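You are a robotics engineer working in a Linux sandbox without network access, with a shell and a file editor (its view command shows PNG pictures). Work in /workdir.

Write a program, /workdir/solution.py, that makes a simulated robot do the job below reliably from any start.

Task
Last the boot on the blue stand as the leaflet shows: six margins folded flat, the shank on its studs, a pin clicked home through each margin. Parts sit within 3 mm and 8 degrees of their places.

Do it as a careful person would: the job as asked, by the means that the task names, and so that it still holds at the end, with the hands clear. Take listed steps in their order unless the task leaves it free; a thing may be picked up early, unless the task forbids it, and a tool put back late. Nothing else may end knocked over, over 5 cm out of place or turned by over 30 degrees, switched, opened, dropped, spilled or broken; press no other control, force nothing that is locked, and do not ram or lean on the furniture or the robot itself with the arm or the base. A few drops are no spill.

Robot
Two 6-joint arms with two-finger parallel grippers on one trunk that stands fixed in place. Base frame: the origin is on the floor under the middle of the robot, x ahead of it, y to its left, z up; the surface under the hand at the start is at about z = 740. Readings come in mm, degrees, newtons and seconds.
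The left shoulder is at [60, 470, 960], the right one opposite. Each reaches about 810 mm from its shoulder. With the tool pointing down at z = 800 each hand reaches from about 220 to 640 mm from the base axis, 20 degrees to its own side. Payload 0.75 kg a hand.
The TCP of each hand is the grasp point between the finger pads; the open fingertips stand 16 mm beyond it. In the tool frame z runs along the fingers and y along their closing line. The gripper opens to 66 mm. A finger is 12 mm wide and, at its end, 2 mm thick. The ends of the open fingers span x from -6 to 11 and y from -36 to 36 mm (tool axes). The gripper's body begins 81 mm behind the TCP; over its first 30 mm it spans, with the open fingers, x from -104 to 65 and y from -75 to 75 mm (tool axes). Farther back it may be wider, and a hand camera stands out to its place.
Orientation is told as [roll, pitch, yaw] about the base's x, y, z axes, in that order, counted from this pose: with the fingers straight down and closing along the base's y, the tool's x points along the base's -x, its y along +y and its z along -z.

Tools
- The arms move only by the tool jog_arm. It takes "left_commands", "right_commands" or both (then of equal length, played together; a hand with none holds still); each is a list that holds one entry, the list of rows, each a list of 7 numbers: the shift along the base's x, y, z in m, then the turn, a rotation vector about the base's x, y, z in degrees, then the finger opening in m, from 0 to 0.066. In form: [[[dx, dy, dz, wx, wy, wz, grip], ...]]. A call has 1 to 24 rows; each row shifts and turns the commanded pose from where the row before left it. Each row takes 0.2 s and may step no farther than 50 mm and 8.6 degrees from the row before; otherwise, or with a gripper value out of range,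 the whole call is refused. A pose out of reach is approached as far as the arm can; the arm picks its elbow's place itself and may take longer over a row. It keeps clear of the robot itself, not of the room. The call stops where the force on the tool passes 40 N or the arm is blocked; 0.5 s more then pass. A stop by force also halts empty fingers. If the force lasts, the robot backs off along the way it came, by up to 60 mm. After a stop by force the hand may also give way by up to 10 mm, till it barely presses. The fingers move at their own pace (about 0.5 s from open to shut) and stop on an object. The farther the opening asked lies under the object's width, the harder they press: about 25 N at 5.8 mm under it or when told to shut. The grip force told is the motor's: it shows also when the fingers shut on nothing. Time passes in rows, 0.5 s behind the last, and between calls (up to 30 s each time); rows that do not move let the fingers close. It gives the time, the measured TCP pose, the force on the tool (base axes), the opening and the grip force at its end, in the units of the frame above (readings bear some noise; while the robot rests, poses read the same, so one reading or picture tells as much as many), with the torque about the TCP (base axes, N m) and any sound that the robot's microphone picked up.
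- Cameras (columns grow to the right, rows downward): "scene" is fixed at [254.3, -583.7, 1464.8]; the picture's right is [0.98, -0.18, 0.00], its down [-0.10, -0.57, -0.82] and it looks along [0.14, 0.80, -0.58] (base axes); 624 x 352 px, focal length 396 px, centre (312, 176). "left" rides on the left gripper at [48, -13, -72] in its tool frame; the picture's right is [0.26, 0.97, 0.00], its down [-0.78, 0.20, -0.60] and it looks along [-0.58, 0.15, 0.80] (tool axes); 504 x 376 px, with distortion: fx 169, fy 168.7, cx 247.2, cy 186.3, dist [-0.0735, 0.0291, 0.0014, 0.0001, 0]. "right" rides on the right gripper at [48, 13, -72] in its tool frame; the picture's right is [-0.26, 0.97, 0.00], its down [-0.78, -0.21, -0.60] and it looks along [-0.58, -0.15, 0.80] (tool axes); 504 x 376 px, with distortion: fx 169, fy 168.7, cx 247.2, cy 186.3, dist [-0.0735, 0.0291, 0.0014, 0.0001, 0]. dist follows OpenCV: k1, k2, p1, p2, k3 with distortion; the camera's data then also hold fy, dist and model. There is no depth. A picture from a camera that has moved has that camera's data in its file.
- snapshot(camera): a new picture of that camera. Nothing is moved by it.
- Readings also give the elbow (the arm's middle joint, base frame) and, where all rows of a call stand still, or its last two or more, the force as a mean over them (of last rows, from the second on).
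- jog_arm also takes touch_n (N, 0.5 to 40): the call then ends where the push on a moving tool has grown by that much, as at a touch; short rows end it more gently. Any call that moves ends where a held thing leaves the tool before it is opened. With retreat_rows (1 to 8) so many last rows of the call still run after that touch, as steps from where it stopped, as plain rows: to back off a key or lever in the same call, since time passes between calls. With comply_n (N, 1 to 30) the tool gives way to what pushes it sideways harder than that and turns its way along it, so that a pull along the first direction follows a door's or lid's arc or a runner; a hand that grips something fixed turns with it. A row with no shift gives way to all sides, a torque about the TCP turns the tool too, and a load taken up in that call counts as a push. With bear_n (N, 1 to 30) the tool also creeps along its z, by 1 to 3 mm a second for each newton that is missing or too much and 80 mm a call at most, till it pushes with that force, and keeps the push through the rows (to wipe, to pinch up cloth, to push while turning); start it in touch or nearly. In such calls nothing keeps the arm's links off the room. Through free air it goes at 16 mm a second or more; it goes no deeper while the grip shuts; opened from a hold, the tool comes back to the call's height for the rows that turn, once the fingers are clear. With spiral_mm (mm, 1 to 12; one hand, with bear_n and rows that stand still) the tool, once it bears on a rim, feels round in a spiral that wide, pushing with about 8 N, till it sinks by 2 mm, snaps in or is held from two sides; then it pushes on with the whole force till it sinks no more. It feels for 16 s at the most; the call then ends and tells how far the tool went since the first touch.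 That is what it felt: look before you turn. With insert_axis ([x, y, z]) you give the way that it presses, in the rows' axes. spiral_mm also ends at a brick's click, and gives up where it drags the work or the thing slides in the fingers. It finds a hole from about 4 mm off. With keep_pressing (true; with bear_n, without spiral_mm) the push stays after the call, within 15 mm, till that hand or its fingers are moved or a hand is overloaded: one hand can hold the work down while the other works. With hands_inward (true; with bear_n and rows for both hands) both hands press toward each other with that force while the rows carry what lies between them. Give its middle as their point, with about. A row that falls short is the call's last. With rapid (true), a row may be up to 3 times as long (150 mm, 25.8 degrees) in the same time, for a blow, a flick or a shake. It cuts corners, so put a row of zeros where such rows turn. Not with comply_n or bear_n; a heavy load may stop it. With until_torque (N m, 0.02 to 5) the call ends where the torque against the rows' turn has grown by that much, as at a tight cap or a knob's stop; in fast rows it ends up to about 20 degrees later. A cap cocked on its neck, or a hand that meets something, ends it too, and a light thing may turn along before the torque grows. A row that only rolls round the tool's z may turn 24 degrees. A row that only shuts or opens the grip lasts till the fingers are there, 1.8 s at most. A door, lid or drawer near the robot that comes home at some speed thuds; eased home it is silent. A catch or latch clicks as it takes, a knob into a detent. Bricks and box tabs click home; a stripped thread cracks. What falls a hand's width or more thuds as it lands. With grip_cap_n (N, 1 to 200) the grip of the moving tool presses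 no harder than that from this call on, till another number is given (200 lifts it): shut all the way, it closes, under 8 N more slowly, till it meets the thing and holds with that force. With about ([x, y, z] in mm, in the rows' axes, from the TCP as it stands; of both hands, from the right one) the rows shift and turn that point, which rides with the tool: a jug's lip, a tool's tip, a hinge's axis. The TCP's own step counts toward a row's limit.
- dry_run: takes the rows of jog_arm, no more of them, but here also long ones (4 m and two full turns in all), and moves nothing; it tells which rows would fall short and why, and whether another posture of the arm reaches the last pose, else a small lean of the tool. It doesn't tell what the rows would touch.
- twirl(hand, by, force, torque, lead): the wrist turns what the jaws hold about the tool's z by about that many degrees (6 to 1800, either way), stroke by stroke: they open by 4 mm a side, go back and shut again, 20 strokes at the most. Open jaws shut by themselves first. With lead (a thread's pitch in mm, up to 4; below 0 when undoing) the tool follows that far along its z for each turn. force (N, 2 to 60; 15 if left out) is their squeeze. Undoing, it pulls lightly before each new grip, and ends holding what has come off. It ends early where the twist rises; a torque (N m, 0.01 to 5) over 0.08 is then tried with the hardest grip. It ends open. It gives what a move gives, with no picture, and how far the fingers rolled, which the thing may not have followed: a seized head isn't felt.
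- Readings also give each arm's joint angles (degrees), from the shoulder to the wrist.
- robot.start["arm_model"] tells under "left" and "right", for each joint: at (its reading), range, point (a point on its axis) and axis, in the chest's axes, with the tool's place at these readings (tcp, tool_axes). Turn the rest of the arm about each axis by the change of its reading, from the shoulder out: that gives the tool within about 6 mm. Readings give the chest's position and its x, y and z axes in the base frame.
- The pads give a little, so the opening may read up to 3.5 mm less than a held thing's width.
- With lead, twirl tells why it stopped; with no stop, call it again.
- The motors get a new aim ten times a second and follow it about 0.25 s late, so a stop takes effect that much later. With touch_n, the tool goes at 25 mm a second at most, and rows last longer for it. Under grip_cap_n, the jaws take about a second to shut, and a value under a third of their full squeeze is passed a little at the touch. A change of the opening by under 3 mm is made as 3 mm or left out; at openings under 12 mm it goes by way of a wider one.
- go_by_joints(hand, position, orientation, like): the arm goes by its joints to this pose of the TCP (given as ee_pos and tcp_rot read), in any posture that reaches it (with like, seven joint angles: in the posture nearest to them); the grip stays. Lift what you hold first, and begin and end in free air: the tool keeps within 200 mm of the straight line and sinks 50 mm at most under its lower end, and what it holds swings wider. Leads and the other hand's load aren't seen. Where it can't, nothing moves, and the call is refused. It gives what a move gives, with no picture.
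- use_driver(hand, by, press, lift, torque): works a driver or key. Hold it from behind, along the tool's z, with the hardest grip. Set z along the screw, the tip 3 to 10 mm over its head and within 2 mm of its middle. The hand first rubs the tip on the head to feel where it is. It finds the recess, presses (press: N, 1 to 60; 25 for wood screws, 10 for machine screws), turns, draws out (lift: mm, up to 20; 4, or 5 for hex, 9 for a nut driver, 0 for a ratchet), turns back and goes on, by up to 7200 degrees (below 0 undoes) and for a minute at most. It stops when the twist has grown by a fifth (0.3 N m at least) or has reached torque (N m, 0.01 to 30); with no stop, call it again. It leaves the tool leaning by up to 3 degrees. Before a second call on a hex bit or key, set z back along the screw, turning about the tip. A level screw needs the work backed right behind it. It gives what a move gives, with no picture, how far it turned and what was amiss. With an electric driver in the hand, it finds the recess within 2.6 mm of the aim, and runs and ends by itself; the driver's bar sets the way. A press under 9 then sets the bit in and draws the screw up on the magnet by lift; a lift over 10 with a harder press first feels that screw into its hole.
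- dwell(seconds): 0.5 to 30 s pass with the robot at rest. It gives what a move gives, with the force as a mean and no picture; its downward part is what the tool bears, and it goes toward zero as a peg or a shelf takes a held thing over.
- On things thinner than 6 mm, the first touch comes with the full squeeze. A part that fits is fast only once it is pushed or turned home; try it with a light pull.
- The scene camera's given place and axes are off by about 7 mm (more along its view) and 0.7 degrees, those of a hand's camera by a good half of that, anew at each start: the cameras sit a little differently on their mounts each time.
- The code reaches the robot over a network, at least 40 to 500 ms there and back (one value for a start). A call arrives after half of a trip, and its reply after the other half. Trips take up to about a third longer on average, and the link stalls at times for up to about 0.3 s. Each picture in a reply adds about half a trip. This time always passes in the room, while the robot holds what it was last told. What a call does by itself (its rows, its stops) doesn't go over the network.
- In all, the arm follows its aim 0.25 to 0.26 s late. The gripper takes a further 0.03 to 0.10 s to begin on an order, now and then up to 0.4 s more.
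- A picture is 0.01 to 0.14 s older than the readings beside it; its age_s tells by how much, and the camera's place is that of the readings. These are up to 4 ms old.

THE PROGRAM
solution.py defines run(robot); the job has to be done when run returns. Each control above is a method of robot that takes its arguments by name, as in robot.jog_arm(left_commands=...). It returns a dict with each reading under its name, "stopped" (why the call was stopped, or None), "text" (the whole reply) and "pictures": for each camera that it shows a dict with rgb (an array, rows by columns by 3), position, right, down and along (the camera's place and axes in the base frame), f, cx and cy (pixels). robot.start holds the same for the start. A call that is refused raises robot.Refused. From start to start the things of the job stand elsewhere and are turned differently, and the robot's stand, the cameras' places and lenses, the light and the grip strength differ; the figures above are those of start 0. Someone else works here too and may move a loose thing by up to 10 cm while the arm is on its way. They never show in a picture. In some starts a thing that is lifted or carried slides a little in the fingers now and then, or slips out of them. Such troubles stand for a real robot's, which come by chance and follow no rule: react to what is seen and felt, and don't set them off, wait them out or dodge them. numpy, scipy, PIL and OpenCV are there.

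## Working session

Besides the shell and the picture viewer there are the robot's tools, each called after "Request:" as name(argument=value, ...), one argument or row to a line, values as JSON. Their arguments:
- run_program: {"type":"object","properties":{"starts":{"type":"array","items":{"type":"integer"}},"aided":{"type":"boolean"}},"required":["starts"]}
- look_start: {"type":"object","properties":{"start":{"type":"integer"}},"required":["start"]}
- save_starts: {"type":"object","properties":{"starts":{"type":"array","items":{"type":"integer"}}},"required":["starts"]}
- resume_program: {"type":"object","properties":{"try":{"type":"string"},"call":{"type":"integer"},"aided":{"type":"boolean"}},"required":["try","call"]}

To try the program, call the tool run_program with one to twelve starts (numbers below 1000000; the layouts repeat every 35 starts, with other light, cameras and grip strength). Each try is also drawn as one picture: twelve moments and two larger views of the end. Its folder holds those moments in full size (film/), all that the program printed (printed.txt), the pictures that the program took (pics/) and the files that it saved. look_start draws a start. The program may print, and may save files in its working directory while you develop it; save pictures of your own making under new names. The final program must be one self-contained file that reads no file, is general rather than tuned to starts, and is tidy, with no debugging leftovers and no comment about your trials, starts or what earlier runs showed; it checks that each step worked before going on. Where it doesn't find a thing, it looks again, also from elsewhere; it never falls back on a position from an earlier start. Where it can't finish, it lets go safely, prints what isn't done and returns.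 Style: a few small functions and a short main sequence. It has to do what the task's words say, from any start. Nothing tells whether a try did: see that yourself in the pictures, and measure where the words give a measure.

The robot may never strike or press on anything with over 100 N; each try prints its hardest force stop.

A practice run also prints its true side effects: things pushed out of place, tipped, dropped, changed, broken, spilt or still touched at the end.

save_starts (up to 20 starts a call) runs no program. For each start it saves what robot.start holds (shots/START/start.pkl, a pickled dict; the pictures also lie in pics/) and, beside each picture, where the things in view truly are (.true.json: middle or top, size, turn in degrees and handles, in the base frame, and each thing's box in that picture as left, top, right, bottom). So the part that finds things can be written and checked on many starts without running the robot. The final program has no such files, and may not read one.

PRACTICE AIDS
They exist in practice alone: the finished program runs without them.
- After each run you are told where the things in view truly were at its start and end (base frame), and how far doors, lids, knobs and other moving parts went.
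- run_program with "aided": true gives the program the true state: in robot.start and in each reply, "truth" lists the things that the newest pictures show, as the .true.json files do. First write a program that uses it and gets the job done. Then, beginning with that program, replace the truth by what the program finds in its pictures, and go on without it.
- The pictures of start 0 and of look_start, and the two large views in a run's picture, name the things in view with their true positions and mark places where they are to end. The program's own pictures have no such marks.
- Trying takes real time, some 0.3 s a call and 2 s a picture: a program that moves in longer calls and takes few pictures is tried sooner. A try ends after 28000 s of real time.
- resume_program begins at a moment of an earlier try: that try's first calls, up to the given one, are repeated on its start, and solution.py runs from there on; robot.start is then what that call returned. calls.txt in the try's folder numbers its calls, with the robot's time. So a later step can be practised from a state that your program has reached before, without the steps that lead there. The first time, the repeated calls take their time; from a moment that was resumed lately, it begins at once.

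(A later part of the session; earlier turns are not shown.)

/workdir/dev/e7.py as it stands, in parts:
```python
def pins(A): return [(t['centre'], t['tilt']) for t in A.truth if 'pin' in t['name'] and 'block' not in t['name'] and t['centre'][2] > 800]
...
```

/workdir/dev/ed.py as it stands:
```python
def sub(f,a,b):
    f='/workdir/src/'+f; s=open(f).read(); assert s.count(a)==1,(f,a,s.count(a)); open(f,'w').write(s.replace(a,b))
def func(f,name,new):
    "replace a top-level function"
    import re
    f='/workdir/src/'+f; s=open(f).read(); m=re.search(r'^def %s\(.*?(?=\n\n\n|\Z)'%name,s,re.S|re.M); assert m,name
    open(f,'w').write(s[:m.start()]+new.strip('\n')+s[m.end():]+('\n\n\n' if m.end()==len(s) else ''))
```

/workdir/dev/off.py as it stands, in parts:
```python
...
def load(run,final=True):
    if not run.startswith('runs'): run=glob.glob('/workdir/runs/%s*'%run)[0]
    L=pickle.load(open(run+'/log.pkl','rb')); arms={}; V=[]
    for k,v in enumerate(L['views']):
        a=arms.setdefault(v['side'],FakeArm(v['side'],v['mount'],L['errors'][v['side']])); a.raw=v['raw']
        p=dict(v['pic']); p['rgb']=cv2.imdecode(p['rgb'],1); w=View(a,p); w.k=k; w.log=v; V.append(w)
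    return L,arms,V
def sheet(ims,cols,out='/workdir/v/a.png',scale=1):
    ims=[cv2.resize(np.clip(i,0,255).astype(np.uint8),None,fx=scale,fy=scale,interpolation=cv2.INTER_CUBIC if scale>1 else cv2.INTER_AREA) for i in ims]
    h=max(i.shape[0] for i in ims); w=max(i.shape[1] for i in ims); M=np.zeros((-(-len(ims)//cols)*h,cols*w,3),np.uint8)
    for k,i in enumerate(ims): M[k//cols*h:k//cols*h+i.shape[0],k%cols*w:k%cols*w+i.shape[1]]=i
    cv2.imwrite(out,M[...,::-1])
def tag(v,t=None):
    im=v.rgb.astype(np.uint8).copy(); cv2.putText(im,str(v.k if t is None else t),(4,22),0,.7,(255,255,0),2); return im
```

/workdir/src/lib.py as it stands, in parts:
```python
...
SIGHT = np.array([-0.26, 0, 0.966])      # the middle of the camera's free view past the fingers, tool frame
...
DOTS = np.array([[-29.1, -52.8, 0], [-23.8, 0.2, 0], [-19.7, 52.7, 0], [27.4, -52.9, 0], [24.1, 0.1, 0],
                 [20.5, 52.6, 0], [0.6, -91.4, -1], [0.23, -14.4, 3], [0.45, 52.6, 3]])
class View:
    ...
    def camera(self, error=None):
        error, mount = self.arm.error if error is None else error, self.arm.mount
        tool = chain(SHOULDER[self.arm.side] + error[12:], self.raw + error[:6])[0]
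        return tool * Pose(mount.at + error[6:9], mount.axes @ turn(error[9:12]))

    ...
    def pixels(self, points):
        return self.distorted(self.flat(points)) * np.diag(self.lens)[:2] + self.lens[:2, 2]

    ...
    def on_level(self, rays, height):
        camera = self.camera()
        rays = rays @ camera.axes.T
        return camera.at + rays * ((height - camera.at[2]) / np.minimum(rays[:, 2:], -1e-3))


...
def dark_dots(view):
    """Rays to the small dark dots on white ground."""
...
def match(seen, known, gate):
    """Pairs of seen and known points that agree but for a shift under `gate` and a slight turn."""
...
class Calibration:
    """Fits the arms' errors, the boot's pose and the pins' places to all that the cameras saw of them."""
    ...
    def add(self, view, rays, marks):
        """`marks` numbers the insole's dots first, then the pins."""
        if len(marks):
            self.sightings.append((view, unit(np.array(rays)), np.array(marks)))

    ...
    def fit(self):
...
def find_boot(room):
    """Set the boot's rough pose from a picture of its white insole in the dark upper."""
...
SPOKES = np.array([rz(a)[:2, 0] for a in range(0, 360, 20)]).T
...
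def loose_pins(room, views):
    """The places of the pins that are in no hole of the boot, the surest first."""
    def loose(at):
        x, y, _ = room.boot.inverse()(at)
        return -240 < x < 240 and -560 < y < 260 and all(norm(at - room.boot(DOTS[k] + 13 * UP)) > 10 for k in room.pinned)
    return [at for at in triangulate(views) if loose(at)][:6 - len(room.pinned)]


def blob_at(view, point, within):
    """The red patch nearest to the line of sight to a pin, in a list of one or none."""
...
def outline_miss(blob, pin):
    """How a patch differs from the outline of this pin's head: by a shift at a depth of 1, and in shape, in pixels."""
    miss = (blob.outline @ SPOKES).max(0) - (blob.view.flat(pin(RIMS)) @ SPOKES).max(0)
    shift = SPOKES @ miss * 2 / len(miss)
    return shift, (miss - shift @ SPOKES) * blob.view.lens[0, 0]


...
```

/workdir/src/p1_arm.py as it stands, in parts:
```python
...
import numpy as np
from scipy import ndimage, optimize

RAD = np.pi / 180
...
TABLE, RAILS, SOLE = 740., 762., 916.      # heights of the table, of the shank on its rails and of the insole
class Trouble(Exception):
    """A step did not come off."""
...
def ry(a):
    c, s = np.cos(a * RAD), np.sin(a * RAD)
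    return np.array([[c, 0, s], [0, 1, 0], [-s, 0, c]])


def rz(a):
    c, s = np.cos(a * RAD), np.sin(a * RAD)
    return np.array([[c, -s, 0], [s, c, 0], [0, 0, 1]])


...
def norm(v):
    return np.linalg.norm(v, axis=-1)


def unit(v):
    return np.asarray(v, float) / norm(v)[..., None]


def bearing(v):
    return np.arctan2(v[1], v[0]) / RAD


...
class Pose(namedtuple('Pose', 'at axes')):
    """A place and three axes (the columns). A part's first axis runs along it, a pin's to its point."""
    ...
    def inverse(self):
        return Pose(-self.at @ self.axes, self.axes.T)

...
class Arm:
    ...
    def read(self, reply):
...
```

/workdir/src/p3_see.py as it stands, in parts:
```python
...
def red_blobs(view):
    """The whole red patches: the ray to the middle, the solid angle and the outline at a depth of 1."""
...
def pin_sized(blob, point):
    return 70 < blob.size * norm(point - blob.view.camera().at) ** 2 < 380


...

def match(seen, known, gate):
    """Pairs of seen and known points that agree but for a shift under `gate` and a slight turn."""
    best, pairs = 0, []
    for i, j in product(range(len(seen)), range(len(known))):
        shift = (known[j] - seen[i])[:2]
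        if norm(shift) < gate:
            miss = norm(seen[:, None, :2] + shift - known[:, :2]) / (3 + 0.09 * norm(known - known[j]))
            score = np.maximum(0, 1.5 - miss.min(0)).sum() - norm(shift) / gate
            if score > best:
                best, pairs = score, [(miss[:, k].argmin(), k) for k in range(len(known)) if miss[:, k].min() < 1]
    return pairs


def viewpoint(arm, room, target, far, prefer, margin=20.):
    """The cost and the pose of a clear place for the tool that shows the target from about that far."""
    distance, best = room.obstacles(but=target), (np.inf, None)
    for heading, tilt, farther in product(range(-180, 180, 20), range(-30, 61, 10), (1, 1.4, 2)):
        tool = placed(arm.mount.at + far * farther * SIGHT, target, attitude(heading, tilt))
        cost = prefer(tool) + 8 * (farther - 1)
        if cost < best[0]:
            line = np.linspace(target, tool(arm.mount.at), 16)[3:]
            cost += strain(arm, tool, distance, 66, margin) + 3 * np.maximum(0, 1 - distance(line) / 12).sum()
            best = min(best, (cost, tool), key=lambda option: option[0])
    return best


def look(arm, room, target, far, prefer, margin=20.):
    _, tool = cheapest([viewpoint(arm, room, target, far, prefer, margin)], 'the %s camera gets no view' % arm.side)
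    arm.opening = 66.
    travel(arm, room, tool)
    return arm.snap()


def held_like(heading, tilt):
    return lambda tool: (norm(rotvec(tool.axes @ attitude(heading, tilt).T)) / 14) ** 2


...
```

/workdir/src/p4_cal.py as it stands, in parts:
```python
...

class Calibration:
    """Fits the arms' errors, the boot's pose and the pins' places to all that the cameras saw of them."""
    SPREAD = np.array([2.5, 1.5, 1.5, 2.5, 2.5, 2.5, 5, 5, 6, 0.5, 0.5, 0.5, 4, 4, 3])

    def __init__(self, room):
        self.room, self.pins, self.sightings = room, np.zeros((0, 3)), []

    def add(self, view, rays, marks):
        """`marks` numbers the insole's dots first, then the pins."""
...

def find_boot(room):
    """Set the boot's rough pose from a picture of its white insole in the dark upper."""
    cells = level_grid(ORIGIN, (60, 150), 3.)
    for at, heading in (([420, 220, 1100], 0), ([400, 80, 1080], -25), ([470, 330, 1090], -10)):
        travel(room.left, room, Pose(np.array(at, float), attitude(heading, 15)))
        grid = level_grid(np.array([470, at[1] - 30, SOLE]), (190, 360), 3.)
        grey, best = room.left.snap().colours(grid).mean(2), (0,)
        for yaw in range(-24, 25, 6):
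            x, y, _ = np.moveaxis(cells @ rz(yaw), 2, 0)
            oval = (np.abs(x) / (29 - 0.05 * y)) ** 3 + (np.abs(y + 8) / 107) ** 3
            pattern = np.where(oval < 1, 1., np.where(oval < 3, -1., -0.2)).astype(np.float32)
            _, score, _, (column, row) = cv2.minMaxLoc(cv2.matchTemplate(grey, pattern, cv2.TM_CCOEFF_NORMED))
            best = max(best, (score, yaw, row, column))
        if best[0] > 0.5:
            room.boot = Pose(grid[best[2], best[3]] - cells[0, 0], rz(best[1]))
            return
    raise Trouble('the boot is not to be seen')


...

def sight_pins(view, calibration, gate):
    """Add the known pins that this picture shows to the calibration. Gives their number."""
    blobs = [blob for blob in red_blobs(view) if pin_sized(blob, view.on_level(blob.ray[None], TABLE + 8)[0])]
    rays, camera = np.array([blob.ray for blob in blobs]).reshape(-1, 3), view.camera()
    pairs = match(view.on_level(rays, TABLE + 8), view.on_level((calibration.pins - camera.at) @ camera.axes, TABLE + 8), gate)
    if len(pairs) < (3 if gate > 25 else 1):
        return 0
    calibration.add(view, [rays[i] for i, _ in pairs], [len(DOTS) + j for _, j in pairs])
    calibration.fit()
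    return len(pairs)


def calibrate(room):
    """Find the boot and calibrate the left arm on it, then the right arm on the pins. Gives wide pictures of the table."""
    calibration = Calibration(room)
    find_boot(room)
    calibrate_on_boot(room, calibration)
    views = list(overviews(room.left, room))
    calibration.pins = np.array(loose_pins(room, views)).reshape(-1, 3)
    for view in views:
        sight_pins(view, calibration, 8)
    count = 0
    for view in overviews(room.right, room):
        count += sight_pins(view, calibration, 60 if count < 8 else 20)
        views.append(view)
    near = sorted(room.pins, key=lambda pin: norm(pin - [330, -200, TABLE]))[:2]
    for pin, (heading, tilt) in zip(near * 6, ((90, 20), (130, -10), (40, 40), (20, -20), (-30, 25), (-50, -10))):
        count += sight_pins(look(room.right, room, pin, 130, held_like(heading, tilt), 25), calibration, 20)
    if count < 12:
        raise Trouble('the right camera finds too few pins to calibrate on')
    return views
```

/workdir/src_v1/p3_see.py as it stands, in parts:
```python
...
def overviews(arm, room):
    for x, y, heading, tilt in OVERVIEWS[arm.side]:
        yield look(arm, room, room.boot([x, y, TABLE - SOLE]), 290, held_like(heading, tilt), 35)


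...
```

View /workdir/v/a.png

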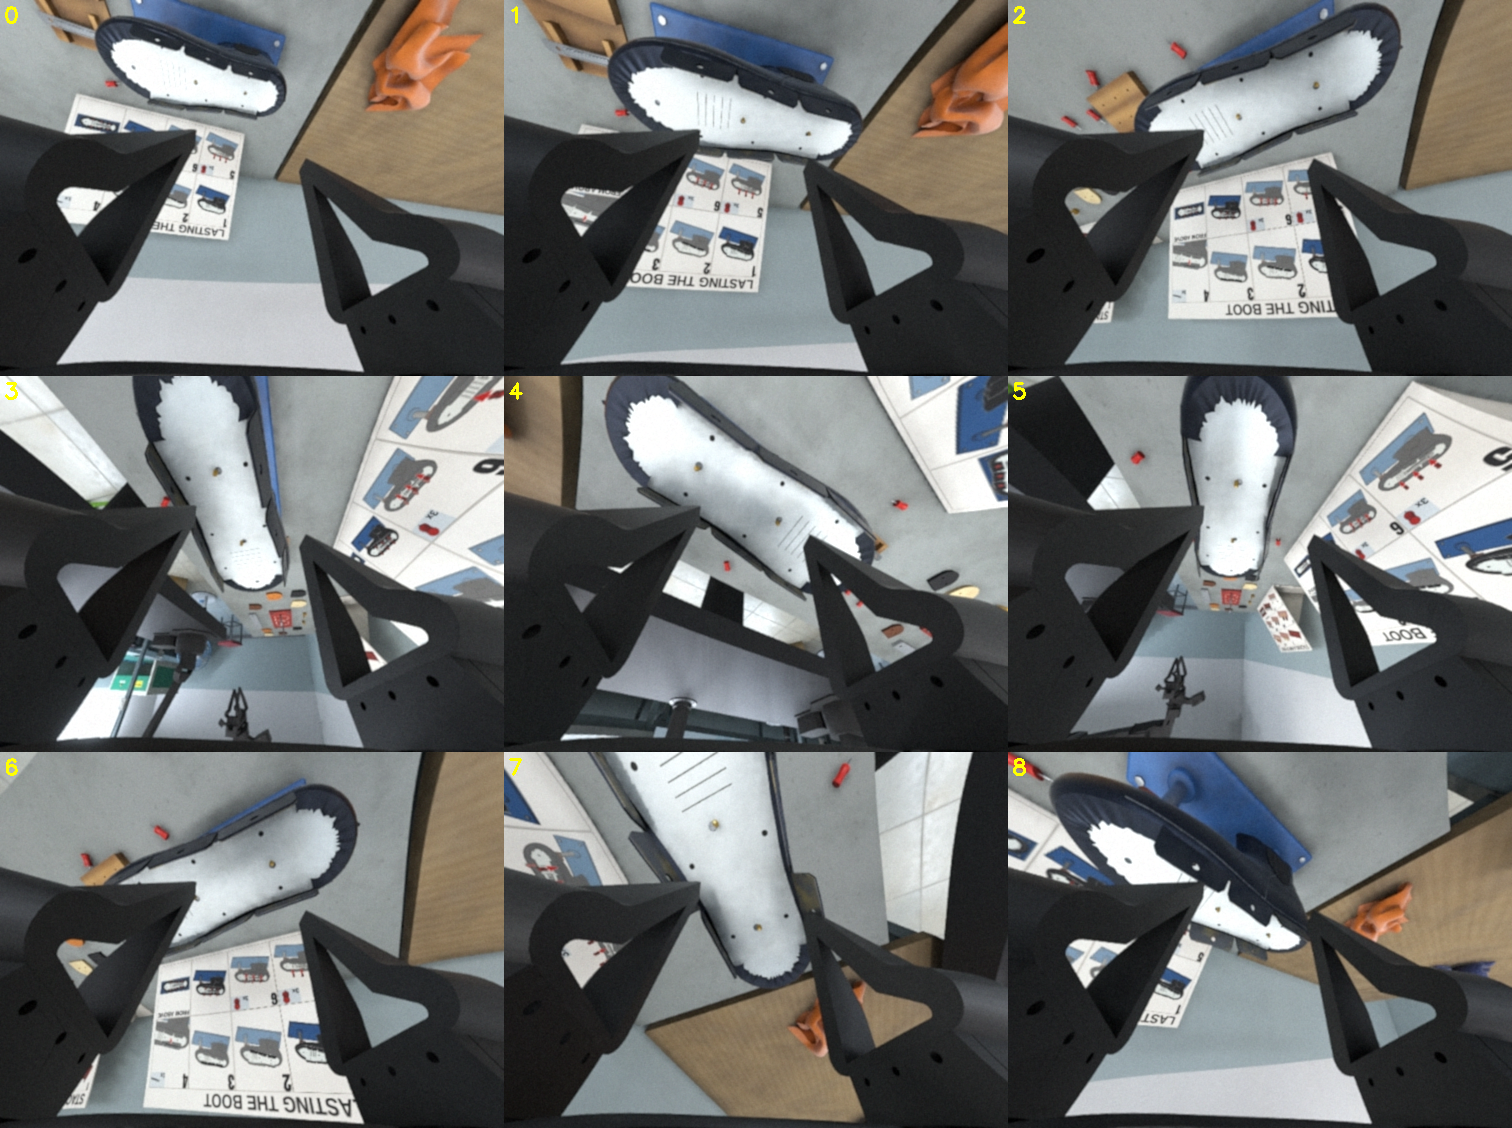

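```bash
cd /workdir/dev && cat > c1.py <<'E'
from off import *
L,arms,V=load(sys.argv[1])
for v in V[:12]: print(v.k,v.log['by'],v.log['error'].round(1))
class R: pass
room=R(); room.left,room.right=room.arms=arms['left'],arms['right']
for a in room.arms: a.error=np.zeros(15)
lib.travel=lambda *a:None
it=iter(V); room.left.snap=lambda:next(it)
find_boot(room); print(room.boot.at,bearing(room.boot.axes[:,0]))
c=Calibration(room); good=0; ims=[]
for view in it:
    if 'calibrate_on' not in view.log['by']: break
    rays, marks = dark_dots(view), view.on_level((room.boot(DOTS) - view.camera().at) @ view.camera().axes, SOLE)
    seen=view.on_level(rays, SOLE)
    pairs = match(seen, marks, 30 if good < 5 else 12)
    im=tag(view)
    for p in view.pixels(seen): cv2.circle(im,tuple(np.int32(p.round())),5,(0,200,0),1)
    for p in view.pixels(marks): cv2.circle(im,tuple(np.int32(p.round())),2,(255,0,0),-1)
    for i,j in pairs: cv2.line(im,tuple(np.int32(view.pixels(seen[i]).round())),tuple(np.int32(view.pixels(marks[j]).round())),(255,0,255),1)
    ims.append(im[:260,50:450])
    if len(pairs) >= (5 if good<3 else 4):
        c.add(view, [rays[i] for i, _ in pairs], [j for _, j in pairs]); c.fit(); good+=1
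    print(view.k,len(rays),[int(j) for _,j in pairs],room.boot.at[:2],room.left.error.round(1))
sheet(ims[:6],3,scale=1.25)
E
python c1.py 017_start45
```

```text
0 find_boot<calibrate [0. 0. 0. 0. 0. 0. 0. 0. 0. 0. 0. 0. 0. 0. 0.]
1 look<calibrate_on_boot [0. 0. 0. 0. 0. 0. 0. 0. 0. 0. 0. 0. 0. 0. 0.]
2 look<calibrate_on_boot [-1.2 -0.9 -0.3  3.8 -1.1  3.   9.6 -4.9  4.2 -4.1  0.7  0.6 -9.2 -4.1 -4.5]
3 look<calibrate_on_boot [ -1.2  -1.9  -4.5  10.1   8.4 -19.8  16.7  26.2  32.9  -0.9  -0.4  -1.6   0.5   0.3  -4.3]
4 look<calibrate_on_boot [ -1.2  -1.9  -4.5  10.1   8.4 -19.8  16.7  26.2  32.9  -0.9  -0.4  -1.6   0.5   0.3  -4.3]
5 look<calibrate_on_boot [ -1.2  -1.9  -4.5  10.1   8.4 -19.8  16.7  26.2  32.9  -0.9  -0.4  -1.6   0.5   0.3  -4.3]
6 look<calibrate_on_boot [ -1.2  -1.9  -4.5  10.1   8.4 -19.8  16.7  26.2  32.9  -0.9  -0.4  -1.6   0.5   0.3  -4.3]
7 look<calibrate_on_boot [-0.3 -2.1 -5.1  8.3  8.2 -7.1 15.9 22.4 41.6 -0.  -1.9 -2.9  1.5  1.3  0.6]
8 look<calibrate_on_boot [ 1.6 -3.2 -7.   2.  10.1 -6.6 28.8 -7.3 55.3 -2.1  3.2  4.3 12.3  9.6 -7. ]
9 look<calibrate_on_boot [ 1.6 -3.2 -7.   2.  10.1 -6.6 28.8 -7.3 55.3 -2.1  3.2  4.3 12.3  9.6 -7. ]
10 look<calibrate_on_boot [ 1.6 -3.2 -7.   2.  10.1 -6.6 28.8 -7.3 55.3 -2.1  3.2  4.3 12.3  9.6 -7. ]
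11 look<calibrate_on_boot [ -0.   -3.6  -5.9   2.8  11.4  -0.7  29.1  -4.8  35.7  -2.4   3.1   2.    0.1   0.1 -23.8]
[454. 160. 916.] 0.0
1 22 [2, 4, 5, 6, 7, 8] [466.48 165.71] [-1.2 -0.9 -0.3  3.8 -1.1  3.   9.6 -4.9  4.2 -4.1  0.7  0.6 -9.2 -4.1 -4.5]
2 28 [0, 1, 2, 3, 4, 5, 7, 8] [461.27 233.25] [ -1.2  -1.9  -4.5  10.1   8.4 -19.8  16.7  26.2  32.9  -0.9  -0.4  -1.6   0.5   0.3  -4.3]
3 12 [0, 3] [461.27 233.25] [ -1.2  -1.9  -4.5  10.1   8.4 -19.8  16.7  26.2  32.9  -0.9  -0.4  -1.6   0.5   0.3  -4.3]
4 12 [1, 3, 4] [461.27 233.25] [ -1.2  -1.9  -4.5  10.1   8.4 -19.8  16.7  26.2  32.9  -0.9  -0.4  -1.6   0.5   0.3  -4.3]
5 27 [0, 3, 4, 7] [461.27 233.25] [ -1.2  -1.9  -4.5  10.1   8.4 -19.8  16.7  26.2  32.9  -0.9  -0.4  -1.6   0.5   0.3  -4.3]
6 19 [1, 2, 3, 4, 5, 8] [466.87 226.29] [-0.3 -2.1 -5.1  8.3  8.2 -7.1 15.9 22.4 41.6 -0.  -1.9 -2.9  1.5  1.3  0.6]
7 9 [0, 1, 3, 4] [451.61 214.88] [ 1.6 -3.2 -7.   2.  10.1 -6.6 28.8 -7.3 55.3 -2.1  3.2  4.3 12.3  9.6 -7. ]
8 5 [4, 7] [451.61 214.88] [ 1.6 -3.2 -7.   2.  10.1 -6.6 28.8 -7.3 55.3 -2.1  3.2  4.3 12.3  9.6 -7. ]
9 16 [0] [451.61 214.88] [ 1.6 -3.2 -7.   2.  10.1 -6.6 28.8 -7.3 55.3 -2.1  3.2  4.3 12.3  9.6 -7. ]
10 24 [4, 5, 7, 8] [425.29 209.34] [ -0.   -3.6  -5.9   2.8  11.4  -0.7  29.1  -4.8  35.7  -2.4   3.1   2.    0.1   0.1 -23.8]
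11 30 [4, 5] [425.29 209.34] [ -0.   -3.6  -5.9   2.8  11.4  -0.7  29.1  -4.8  35.7  -2.4   3.1   2.    0.1   0.1 -23.8]
12 10 [] [425.29 209.34] [ -0.   -3.6  -5.9   2.8  11.4  -0.7  29.1  -4.8  35.7  -2.4   3.1   2.    0.1   0.1 -23.8]
13 19 [2, 3, 4, 5, 7, 8] [433.06 200.11] [ -0.1  -3.8  -4.3   2.    7.6  -1.2  28.9 -12.8  42.7  -3.5   6.5   2.1  -0.6   0.3 -14.2]
14 25 [4, 5] [433.06 200.11] [ -0.1  -3.8  -4.3   2.    7.6  -1.2  28.9 -12.8  42.7  -3.5   6.5   2.1  -0.6   0.3 -14.2]
```

View /workdir/v/a.png

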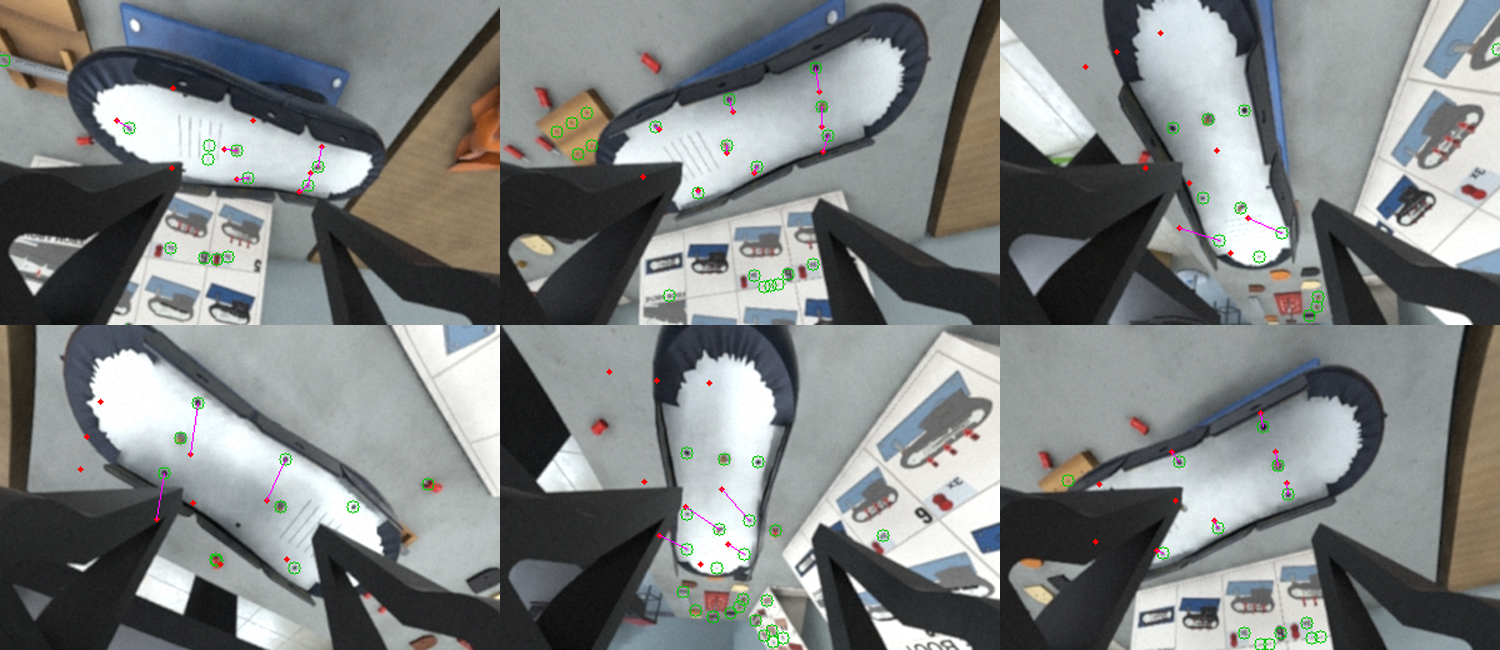

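```bash
cd /workdir/dev && python - <<'E'
from ed import *
import re
s=open('/workdir/src/p4_cal.py').read()
i=s.index('class Calibration'); j=s.index('def find_boot')
s=s[:i]+'''def pair_up(seen, mean, cov):
    """The likeliest pairs of seen and expected points, whose errors hang together by `cov`, and their log odds."""
    marks = np.arange(len(mean))

    def odds(mean, cov):
        own = cov.reshape(len(mean), 2, -1, 2)[marks, :, marks]
        miss = seen[:, None] - mean
        return -np.einsum('smi,mij,smj->sm', miss, np.linalg.inv(own), miss) / 2 - np.log(150 * np.sqrt(np.linalg.det(own)))

    def grown(i, j, mean, cov):
        total, pairs, gains = 0, [], odds(mean, cov)
        while not pairs or gains[i, j] > -2:
            total, pairs, own = total + gains[i, j], pairs + [(i, j)], slice(2 * j, 2 * j + 2)
            pull = cov[:, own] @ np.linalg.inv(cov[own, own])
            mean, cov = mean + (pull @ (seen[i] - mean[j])).reshape(-1, 2), cov - 0.9999 * pull @ cov[own]
            gains = odds(mean, cov)
            gains[[i for i, _ in pairs]] = gains[:, [j for _, j in pairs]] = -np.inf
            i, j = np.unravel_index(gains.argmax(), gains.shape)
        return total, pairs
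    return max((grown(i, j, mean, cov) for i, j in np.argwhere(odds(mean, cov) > -8)), default=(0, []))


class Calibration:
    """Fits the arms' errors, the boot's pose and the pins' places to all that the cameras saw of them."""
    SPREAD = [2.5, 1.5, 1.5, 2.5, 2.5, 2.5, 5, 5, 6, 0.5, 0.5, 0.5, 4, 4, 3]

    def __init__(self, room):
        self.room, self.sightings = room, []
        self.guess = self.x = np.r_[np.zeros(30), room.boot.at[:2], bearing(room.boot.axes[:, 0])]
        self.spread = np.r_[self.SPREAD, self.SPREAD, 20, 20, 5]
        self.cov = np.diag(self.spread ** 2)

    def add_pins(self, pins):
        for x, y, _ in pins:
            self.guess, self.x = np.r_[self.guess, x, y, TABLE + 6.2], np.r_[self.x, x, y, TABLE + 6.2]
            self.spread = np.r_[self.spread, 8, 8, 1]
            self.cov = linalg.block_diag(self.cov, np.diag([9, 9, 9]))

    def expected(self, x, view, ids):
        """Where marks lie from a camera, and how vague their directions are. The insole's dots count first, then the pins."""
        marks = np.vstack([Pose(np.r_[x[30:32], SOLE], rz(x[32]))(DOTS), x[33:].reshape(-1, 3)])
        local = view.camera(x[:15] if view.arm is self.room.left else x[15:30]).inverse()(marks[ids])
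        return unit(local), 0.0012 + np.where(ids < 7, 0.05, 0.3) / norm(local)

    def misses(self, x):
        out = []
        for view, rays, ids in self.sightings:
            expected, vague = self.expected(x, view, ids)
            out += list(((expected - rays) / vague[:, None]).ravel())
        return np.r_[(x - self.guess) / self.spread, out / (1 + np.square(out) / 4) ** 0.25]

    def sight(self, view, rays, ids, least):
        """Find these marks among a picture's rays and fit anew, if the log odds reach `least`. Gives how many were found."""
        expected, vague = self.expected(self.x, view, ids)
        slopes = optimize.approx_fprime(self.x, lambda x: self.expected(x, view, ids)[0][:, :2].ravel(), 1e-3)
        cov = 2 * slopes @ self.cov @ slopes.T + np.diag(np.repeat(vague + 0.003, 2) ** 2)
        odds, pairs = pair_up(unit(rays)[:, :2], expected[:, :2] + 9 * (expected[:, 2:] < 0), cov)
        if odds < least:
            return 0
        self.sightings.append((view, unit(rays)[[i for i, _ in pairs]], ids[[j for _, j in pairs]]))
        fit = optimize.least_squares(self.misses, self.x, x_scale=self.spread, max_nfev=14, ftol=1e-3)
        room, self.x, self.cov = self.room, fit.x, np.linalg.inv(fit.jac.T @ fit.jac)
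        room.left.error, room.right.error = fit.x[:30].reshape(2, 15)
        room.boot, room.pins = Pose(np.r_[fit.x[30:32], SOLE], rz(fit.x[32])), list(fit.x[33:].reshape(-1, 3))
        return len(pairs)

    def sight_dots(self, view):
        return self.sight(view, dark_dots(view), np.arange(len(DOTS)), 8)

    def sight_pins(self, view):
        rays = [blob.ray for blob in red_blobs(view) if pin_sized(blob, view.on_level(blob.ray[None], TABLE + 8)[0])]
        return self.sight(view, np.reshape(rays, (-1, 3)), len(DOTS) + np.arange(len(self.x) // 3 - 11), 2)


'''+s[j:]
open('/workdir/src/p4_cal.py','w').write(s)
func('p4_cal.py','calibrate_on_boot','''
def calibrate_on_boot(room):
    """Find the boot and calibrate the left arm on its insole. Begins anew if the first pictures disagree."""
    holds = [(-50, 10), (0, 0), (-100, 20), (-140, -10), (-70, 40), (-20, -20), (50, -10), (40, 30), (10, 40),
             (-30, 30), (-90, 0), (20, 15), (-40, -10), (-110, 30)]
    for first in range(3):
        room.left.error, room.boot, good = np.zeros(15), None, 0
        find_boot(room)
        calibration = Calibration(room)
        for count, hold in enumerate(holds[first:] + holds[:first]):
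            far, margin = (165, 35) if good < 4 else (140, 12)
            good += calibration.sight_dots(look(room.left, room, room.boot([0, -10, 0]), far, held_like(*hold), margin)) > 0
            if good == 10 or count - good > 3:
                break
        if good > 7:
            return calibration
    raise Trouble('the holes in the insole are not to be seen')
''')
s=open('/workdir/src/p4_cal.py').read(); i=s.index('def sight_pins(view, cal'); j=s.index('def calibrate(room')
open('/workdir/src/p4_cal.py','w').write(s[:i]+s[j:])
func('p4_cal.py','calibrate','''
def calibrate(room):
    """Calibrate the left arm on the boot, then both arms on the pins. Gives wide pictures of the table."""
    calibration = calibrate_on_boot(room)
    views = list(overviews(room.left, room))
    calibration.add_pins(loose_pins(room, views))
    if len(calibration.x) < 42:
        raise Trouble('too few pins are to be seen')
    for view in views:
        calibration.sight_pins(view)
    count = 0
    for view in overviews(room.right, room):
        count += calibration.sight_pins(view)
        views.append(view)
    near = sorted(room.pins, key=lambda pin: norm(pin - [330, -200, TABLE]))[:2]
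    for pin, hold in zip(near * 3, ((90, 20), (130, -10), (40, 40), (20, -20), (-30, 25), (-50, -10))):
        count += calibration.sight_pins(look(room.right, room, pin, 130 if count > 8 else 200, held_like(*hold), 25))
    if count < 12:
        raise Trouble('the right camera finds too few pins to calibrate on')
    return views
''')
s=open('/workdir/src/p3_see.py').read(); i=s.index('def match('); j=s.index('def viewpoint')
open('/workdir/src/p3_see.py','w').write(s[:i]+s[j:])
sub('p1_arm.py','from scipy import ndimage, optimize','from scipy import linalg, ndimage, optimize')
E
cd .. && ./mk.sh src/t2.py && cd dev && cat > c1.py <<'E'
from off import *
import time
class R: pass
_pu=lib.pair_up; last=[0]
def pu(*a): r=_pu(*a); last[0]=r; return r
lib.pair_up=pu
for run in sys.argv[1:]:
    L,arms,V=load(run); t=time.time()
    room=R(); room.left,room.right=room.arms=arms['left'],arms['right']; room.pinned=[]
    old=[a.error for a in room.arms]
    for a in room.arms: a.error=np.zeros(15)
    lib.travel=lambda *a:None
    it=iter(V); room.left.snap=lambda:next(it)
    find_boot(room); print(run,room.boot.at,bearing(room.boot.axes[:,0]))
    c=Calibration(room); out=[]
    for view in V:
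        if 'calibrate_on' in view.log['by']: n=c.sight_dots(view); out.append('%d:%.0f'%(len(last[0][1]),last[0][0]))
    print('  dots',' '.join(out)); out=[]
    first=next(v.k for v in V if v.arm.side=='right')
    ov=[v for v in V[:first] if 'overviews' in v.log['by']]
    c.add_pins(loose_pins(room,ov))
    for v in ov+[v for v in V[first:first+10] if v.arm.side=='right']: c.sight_pins(v); out.append('%s%d:%.0f'%(v.arm.side[0],len(last[0][1]),last[0][0]))
    print('  pins',' '.join(out))
    r=c.misses(c.x); n=len(c.x)
    print('  boot',room.boot.at[:2],'%.1f'%c.x[32],'prior %.1f rms %.2f'%((r[:30]**2).sum(),r[n:].std()),'%.0fs'%(time.time()-t))
    for a,o in zip(room.arms,old): print('  ',a.error.round(1),'was',np.abs(a.error-o).max().round(1))
E
python c1.py 017_start45 017_start38 017_start56 016_start35 014_start36 014_start37
```

```text
017_start45 [454. 160. 916.] 0.0
  dots 5:11 8:37 8:35 7:31 9:46 6:33 7:33 4:20 0:0 4:20 8:43 4:21 6:31 9:48
  pins l2:6 l1:2 l4:17 l4:14 l5:24 l4:19 r4:9 r5:21 r5:23 r3:14 r5:19 r5:23 r1:3 r3:14 r1:5 r1:5
  boot [457.73 177.1 ] 0.3 prior 12.2 rms 0.75 7s
   [-1.2  0.2  0.2  4.   1.1  0.3 -3.8 -0.8 -2.9  0.1 -0.1 -0.  -0.7 -0.6  2.4] was 44.0
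   [-1.2 -0.5  0.2  4.9 -0.5 -1.1 -1.8 -0.3 -1.6  0.1 -0.4 -0.3 -4.2 -3.6 -0.4] was 11.7
017_start38 [472. 184. 916.] 0.0
  dots 6:16 5:21 9:42 9:43 8:42 8:43 8:41 4:20 3:15 6:33 7:38
  pins l1:3 l1:4 l4:11 l5:20 l5:27 l5:25 r5:14 r3:11 r4:19 r1:4 r5:21 r5:23 r5:22 r2:9 r2:9 r2:9
  boot [462.93 177.06] 0.5 prior 7.4 rms 0.66 6s
   [ 0.8 -0.2  0.2 -1.7  0.7  1.   0.8 -3.2 -4.8  0.2 -0.3 -0.2  1.   1.9 -0.1] was 0.9
   [ 0.1 -0.9  0.4  0.9 -0.8  2.6 -2.  -1.2 -0.6  0.2  0.3  0.3  2.1 -0.7 -3.5] was 2.2
017_start56 [391. 322. 916.] 0.0
  dots 5:11 5:19 9:45 9:47 7:38 8:39 8:40 5:26 6:33 6:33 6:31
  pins l3:11 l0:0 l4:7 l6:27 l3:15 l5:25 r6:18 r5:21 r6:27 r2:10 r3:12 r3:11 r2:9 r2:9 r2:9 r2:9
  boot [417.95 322.71] -0.5 prior 16.8 rms 0.74 6s
   [-1.7  0.6 -0.7  3.1 -1.6 -0.2 -8.1  1.4  6.  -0.2  0.3  0.2 -1.5  1.2 -0.2] was 1.5
   [-2.3 -0.7  0.2  4.1  3.5 -0.5  4.4  0.3 -7.4  0.2  0.2  0.2  2.6  2.2 -0.9] was 2.1
016_start35 [451. 274. 916.] 0.0
  dots 6:16 9:41 8:42 8:39 9:46 8:42 8:41 6:32 6:33 6:33
  pins l1:2 l1:2 l3:7 l5:18 l3:13 l5:24 r5:13 r4:16 r5:23 r1:5 r3:12 r6:23 r4:17 r2:8 r2:9 r1:5
  boot [465.54 274.38] -0.4 prior 11.3 rms 0.74 6s
   [-1.4  0.4 -0.3  2.6 -1.3  0.3 -0.8  1.3  3.2  0.4  0.3  0.2 -0.3  1.7  0.7] was 0.8
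   [-1.2 -0.4  0.3  2.5  2.  -0.8 -7.  -0.5  4.1  0.8 -0.2 -0.2  2.1 -0.   0.7] was 1.7
014_start36 [472. 277. 916.] -6.0
  dots 8:29 7:33 8:39 8:39 8:42 7:38 9:47 6:32 6:32 6:32 8:43 3:1 0:0 3:1 0:0 0:0 0:0
  pins l3:10 l3:11 l5:18 l5:24 l6:31 r4:8 r6:25 r5:24 r4:19 r5:20 r4:10 r4:20 r2:9 r1:4 r2:9
  boot [459.52 272.66] -0.0 prior 12.1 rms 0.74 6s
   [ 0.4 -0.2  0.1 -1.1  0.6 -2.3  1.1  0.4 -6.3  0.1 -0.  -0.1 -0.7 -0.6 -0. ] was 0.7
   [-0.3 -0.4  0.2  0.5  0.7  4.9 -7.7 -3.3  6.  -0.  -0.3  0.  -2.6 -0.7 -2.9] was 2.9
014_start37 [454. 181. 916.] 6.0
  dots 6:19 5:22 9:44 9:45 9:48 6:33 9:48 6:32 5:27 6:33 9:49 6:32 6:33 9:48 0:0 0:0 0:0 0:0 0:0 0:0
  pins l3:10 l4:13 l4:14 l4:20 l6:29 r4:9 r3:11 r5:24 r3:13 r5:22 r5:18 r3:14 r2:7 r1:4 r2:9
  boot [470.22 177.5 ] 0.3 prior 10.4 rms 0.71 7s
   [-0.2  0.1 -0.3  1.3 -1.7  3.6 -4.2 -2.  -2.4  0.2 -0.2  0.1 -0.7  0.8 -0.8] was 1.0
   [-0.2 -0.5  0.1  0.9 -1.1 -0.7  2.   3.5 -4.3  0.5  0.3  0.2  4.6  3.  -2.9] was 4.6
```

```bash
cd /workdir/dev && cat > b11.py <<'E'
from off import *
def groups(run):
    L,arms,V=load(run); G=[]; cur=[]
    for v in V:
        if 'locate_pin' in v.log['by']: cur.append(v)
        elif cur: G.append(cur); cur=[]
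    if cur: G.append(cur)
    B=np.array(L['boot'][0]); m=[t for t in L['start'] if t['name']=='near waist margin'][0]; off=B-(np.array(m['pivot'])+[31.7,-27,-2]); off[2]=0
    for g in G:
        g=g[:2]
        if len(g)<2: continue
        T=[t for v in g for t in v.log['truth'] if 'lasting pin' in t['name']]
        aim=g[0].on_level((g[0].arm.mount.axes.T@SIGHT)[None],746)[0]
        t=min(T,key=lambda t:norm(t['centre']+off-aim)); yield g,t,off
def fit2(blobs, at, k):
    def pose(x): return Pose(x[:3], rz(x[3]) @ ry(x[4]))
    def misses(x):
        shifts, shapes = zip(*(outline_miss(blob, pose(x)) for blob in blobs))
        shapes=np.array(shapes); shapes=shapes-k*shapes.mean(1,keepdims=True)
        return np.r_[np.ravel(shapes), np.ravel(shifts) * 250, (x[:3] - at) / 20, np.sin(2 * x[4] * RAD) * 2]
    fit = min((optimize.least_squares(misses, np.r_[at, start], loss='soft_l1', f_scale=0.5, x_scale=[1, 1, 1, 5, 5], ftol=1e-4,
                                      max_nfev=30) for start in ((0, 0), (45, 0), (90, 0), (135, 0), (0, 85))), key=lambda fit: fit.cost)
    return pose(fit.x), np.abs(fit.fun[:len(blobs) * SPOKES.shape[1]]).mean(), [outline_miss(b,pose(fit.x))[1].mean().round(1) for b in blobs]
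if __name__=='__main__':
  for run in sys.argv[1:]:
    for g,t,off in groups(run):
        at=np.array(t['centre'])+off; blobs=sum((blob_at(v,at,14) for v in g),[])
        if len(blobs)<2: print('few',g[0].k); continue
        s=''
        for k in (0,1):
            p,m,b=fit2(blobs,at,k); s+=' | %s y%.0f e%.0f m%.2f'%(p.at,bearing(p.axes[:,0])%180,np.arcsin(p.axes[2,0])/RAD,m)
        print(g[0].arm.side[0],g[0].k,s,np.array(b),at.round(),t['yaw']%90)
E
python b11.py 017_start38 017_start56 016_start35
```

```text
l 40  | [378.43  82.33 744.16] y168 e-8 m0.49 | [378.11  82.4  746.14] y165 e2 m0.25 [-0.8 -1. ] [372.  84. 746.] 74.0
r 56  | [ 474.83 -193.39  743.82] y20 e-2 m0.30 | [ 476.53 -193.89  748.28] y20 e-3 m0.25 [-0.8 -1. ] [ 480. -192.  746.] 19.0
l 59  | [308.63  10.58 742.97] y25 e13 m0.46 | [310.05  11.7  746.05] y20 e-7 m0.29 [-0.8 -1.3] [315.  14. 746.] 20.0
l 75  | [345.5  -63.23 741.65] y56 e2 m0.46 | [344.74 -62.71 745.57] y54 e0 m0.28 [-0.8 -0.8] [340. -67. 746.] 55.0
r 90  | [ 378.02 -197.83  743.27] y23 e-1 m0.30 | [ 378.21 -196.43  746.89] y23 e-0 m0.25 [-0.7 -0.9] [ 381. -193.  746.] 23.0
l 106  | [378.7   83.35 744.26] y166 e-8 m0.46 | [378.43  83.49 746.05] y165 e-2 m0.23 [-0.8 -0.8] [373.  86. 746.] 74.0
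l 122  | [345.8  -63.55 741.15] y56 e3 m0.51 | [344.8  -62.85 745.85] y54 e0 m0.28 [-0.9 -1. ] [340. -67. 746.] 55.0
l 37  | [417.06 -51.26 744.7 ] y70 e4 m0.32 | [416.73 -50.75 746.01] y70 e4 m0.29 [-0.5 -0.2] [421. -55. 746.] 68.0
l 41  | [469.39 -61.07 742.45] y121 e-2 m0.29 | [468.22 -60.26 746.12] y122 e-1 m0.19 [-1.1 -0.1] [472. -54. 746.] 33.0
l 57  | [469.11 -60.73 743.44] y122 e-0 m0.24 | [468.51 -60.04 745.9 ] y122 e-0 m0.17 [-0.7 -0.2] [472. -54. 746.] 33.0
l 73  | [362.79 -27.59 744.12] y17 e-6 m0.24 | [362.34 -27.12 747.77] y18 e-3 m0.23 [-0.8 -0.6] [374. -26. 746.] 20.0
l 77  | [468.92 -60.63 743.33] y121 e1 m0.21 | [468.12 -59.81 746.51] y121 e-0 m0.16 [-0.8 -0.3] [472. -54. 746.] 33.0
l 80  | [308.05 401.56 744.37] y80 e0 m0.35 | [307.73 401.51 746.78] y80 e3 m0.22 [-0.8 -0.5] [308. 407. 746.] 81.0
l 95  | [273.5  213.63 745.06] y19 e-0 m0.28 | [273.92 214.09 747.06] y19 e-1 m0.26 [-0.6 -0.4] [271. 212. 746.] 20.0
l 98  | [299.31 155.09 745.36] y60 e-1 m0.36 | [300.04 155.03 747.8 ] y60 e-0 m0.30 [-0.6 -0.6] [306. 160. 746.] 61.0
l 102  | [336.19 211.96 745.77] y1 e-6 m0.36 | [335.79 212.07 747.36] y1 e4 m0.16 [-0.8 -0.3] [332. 212. 746.] 2.0
l 105  | [297.74 227.95 745.03] y100 e0 m0.34 | [297.67 227.71 746.53] y101 e2 m0.29 [-0.5 -0.2] [298. 233. 746.] 11.0
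l 109  | [270.5   32.41 743.97] y98 e-1 m0.36 | [271.42  32.5  746.71] y99 e-1 m0.34 [-0.6 -0.6] [277.  26. 746.] 9.0
l 113  | [308.1  401.46 744.4 ] y79 e-1 m0.34 | [307.72 401.39 746.86] y79 e1 m0.24 [-0.7 -0.5] [308. 407. 746.] 81.0
l 37  | [573.52 116.89 746.5 ] y90 e-1 m0.72 | [573.33 116.57 746.77] y89 e1 m0.19 [-0.7 -0.8] [576. 114. 746.] 89.0
r 52  | [ 456.35 -105.15  746.15] y3 e-1 m0.33 | [ 456.28 -106.3   748.38] y3 e2 m0.26 [-0.7 -0.5] [ 456. -106.  746.] 3.0
l 56  | [345.35 -99.39 745.28] y140 e-2 m0.24 | [345.04 -98.23 747.29] y140 e-1 m0.14 [-0.7 -0.2] [ 355. -102.  746.] 51.0
l 74  | [381.67 -64.37 746.72] y104 e2 m0.33 | [381.49 -64.34 747.24] y104 e2 m0.25 [-0.4 -0. ] [385. -59. 746.] 14.0
l 78  | [347.15 -64.28 747.68] y158 e-3 m0.25 | [347.03 -64.22 748.17] y159 e1 m0.17 [-0.4 -0.2] [357. -67. 746.] 70.0
l 96  | [348.95 179.84 746.25] y60 e-1 m0.29 | [348.74 179.67 747.23] y60 e-5 m0.17 [-0.5  0.1] [353. 184. 746.] 61.0
l 101  | [573.33 116.25 746.51] y90 e-0 m0.68 | [573.18 116.14 746.7 ] y88 e2 m0.22 [-0.7 -0.7] [576. 114. 746.] 89.0
l 118  | [340.87 174.42 745.91] y51 e-2 m0.28 | [340.29 174.25 747.61] y50 e-3 m0.18 [-0.6 -0.2] [346. 178. 746.] 51.0
l 136  | [318.9  122.12 744.67] y119 e0 m0.32 | [319.79 122.42 747.09] y119 e1 m0.27 [-0.6 -0.4] [326. 116. 746.] 30.0
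l 154  | [307.66   1.68 746.53] y82 e-0 m0.32 | [307.91   2.02 747.91] y82 e-1 m0.20 [-0.6 -0.3] [313.   6. 746.] 82.0
l 158  | [345.85 -67.24 747.61] y158 e3 m0.26 | [345.8  -67.22 747.82] y159 e1 m0.22 [-0.3 -0.3] [356. -69. 746.] 70.0
l 176  | [347.22 -69.   746.47] y79 e-1 m0.42 | [346.64 -68.11 749.07] y79 e-1 m0.27 [-0.7 -0.7] [351. -74. 746.] 80.0
l 194  | [341.81 -66.88 746.21] y80 e-0 m0.37 | [341.23 -66.06 748.33] y80 e-1 m0.25 [-0.6 -0.6] [346. -72. 746.] 81.0
```

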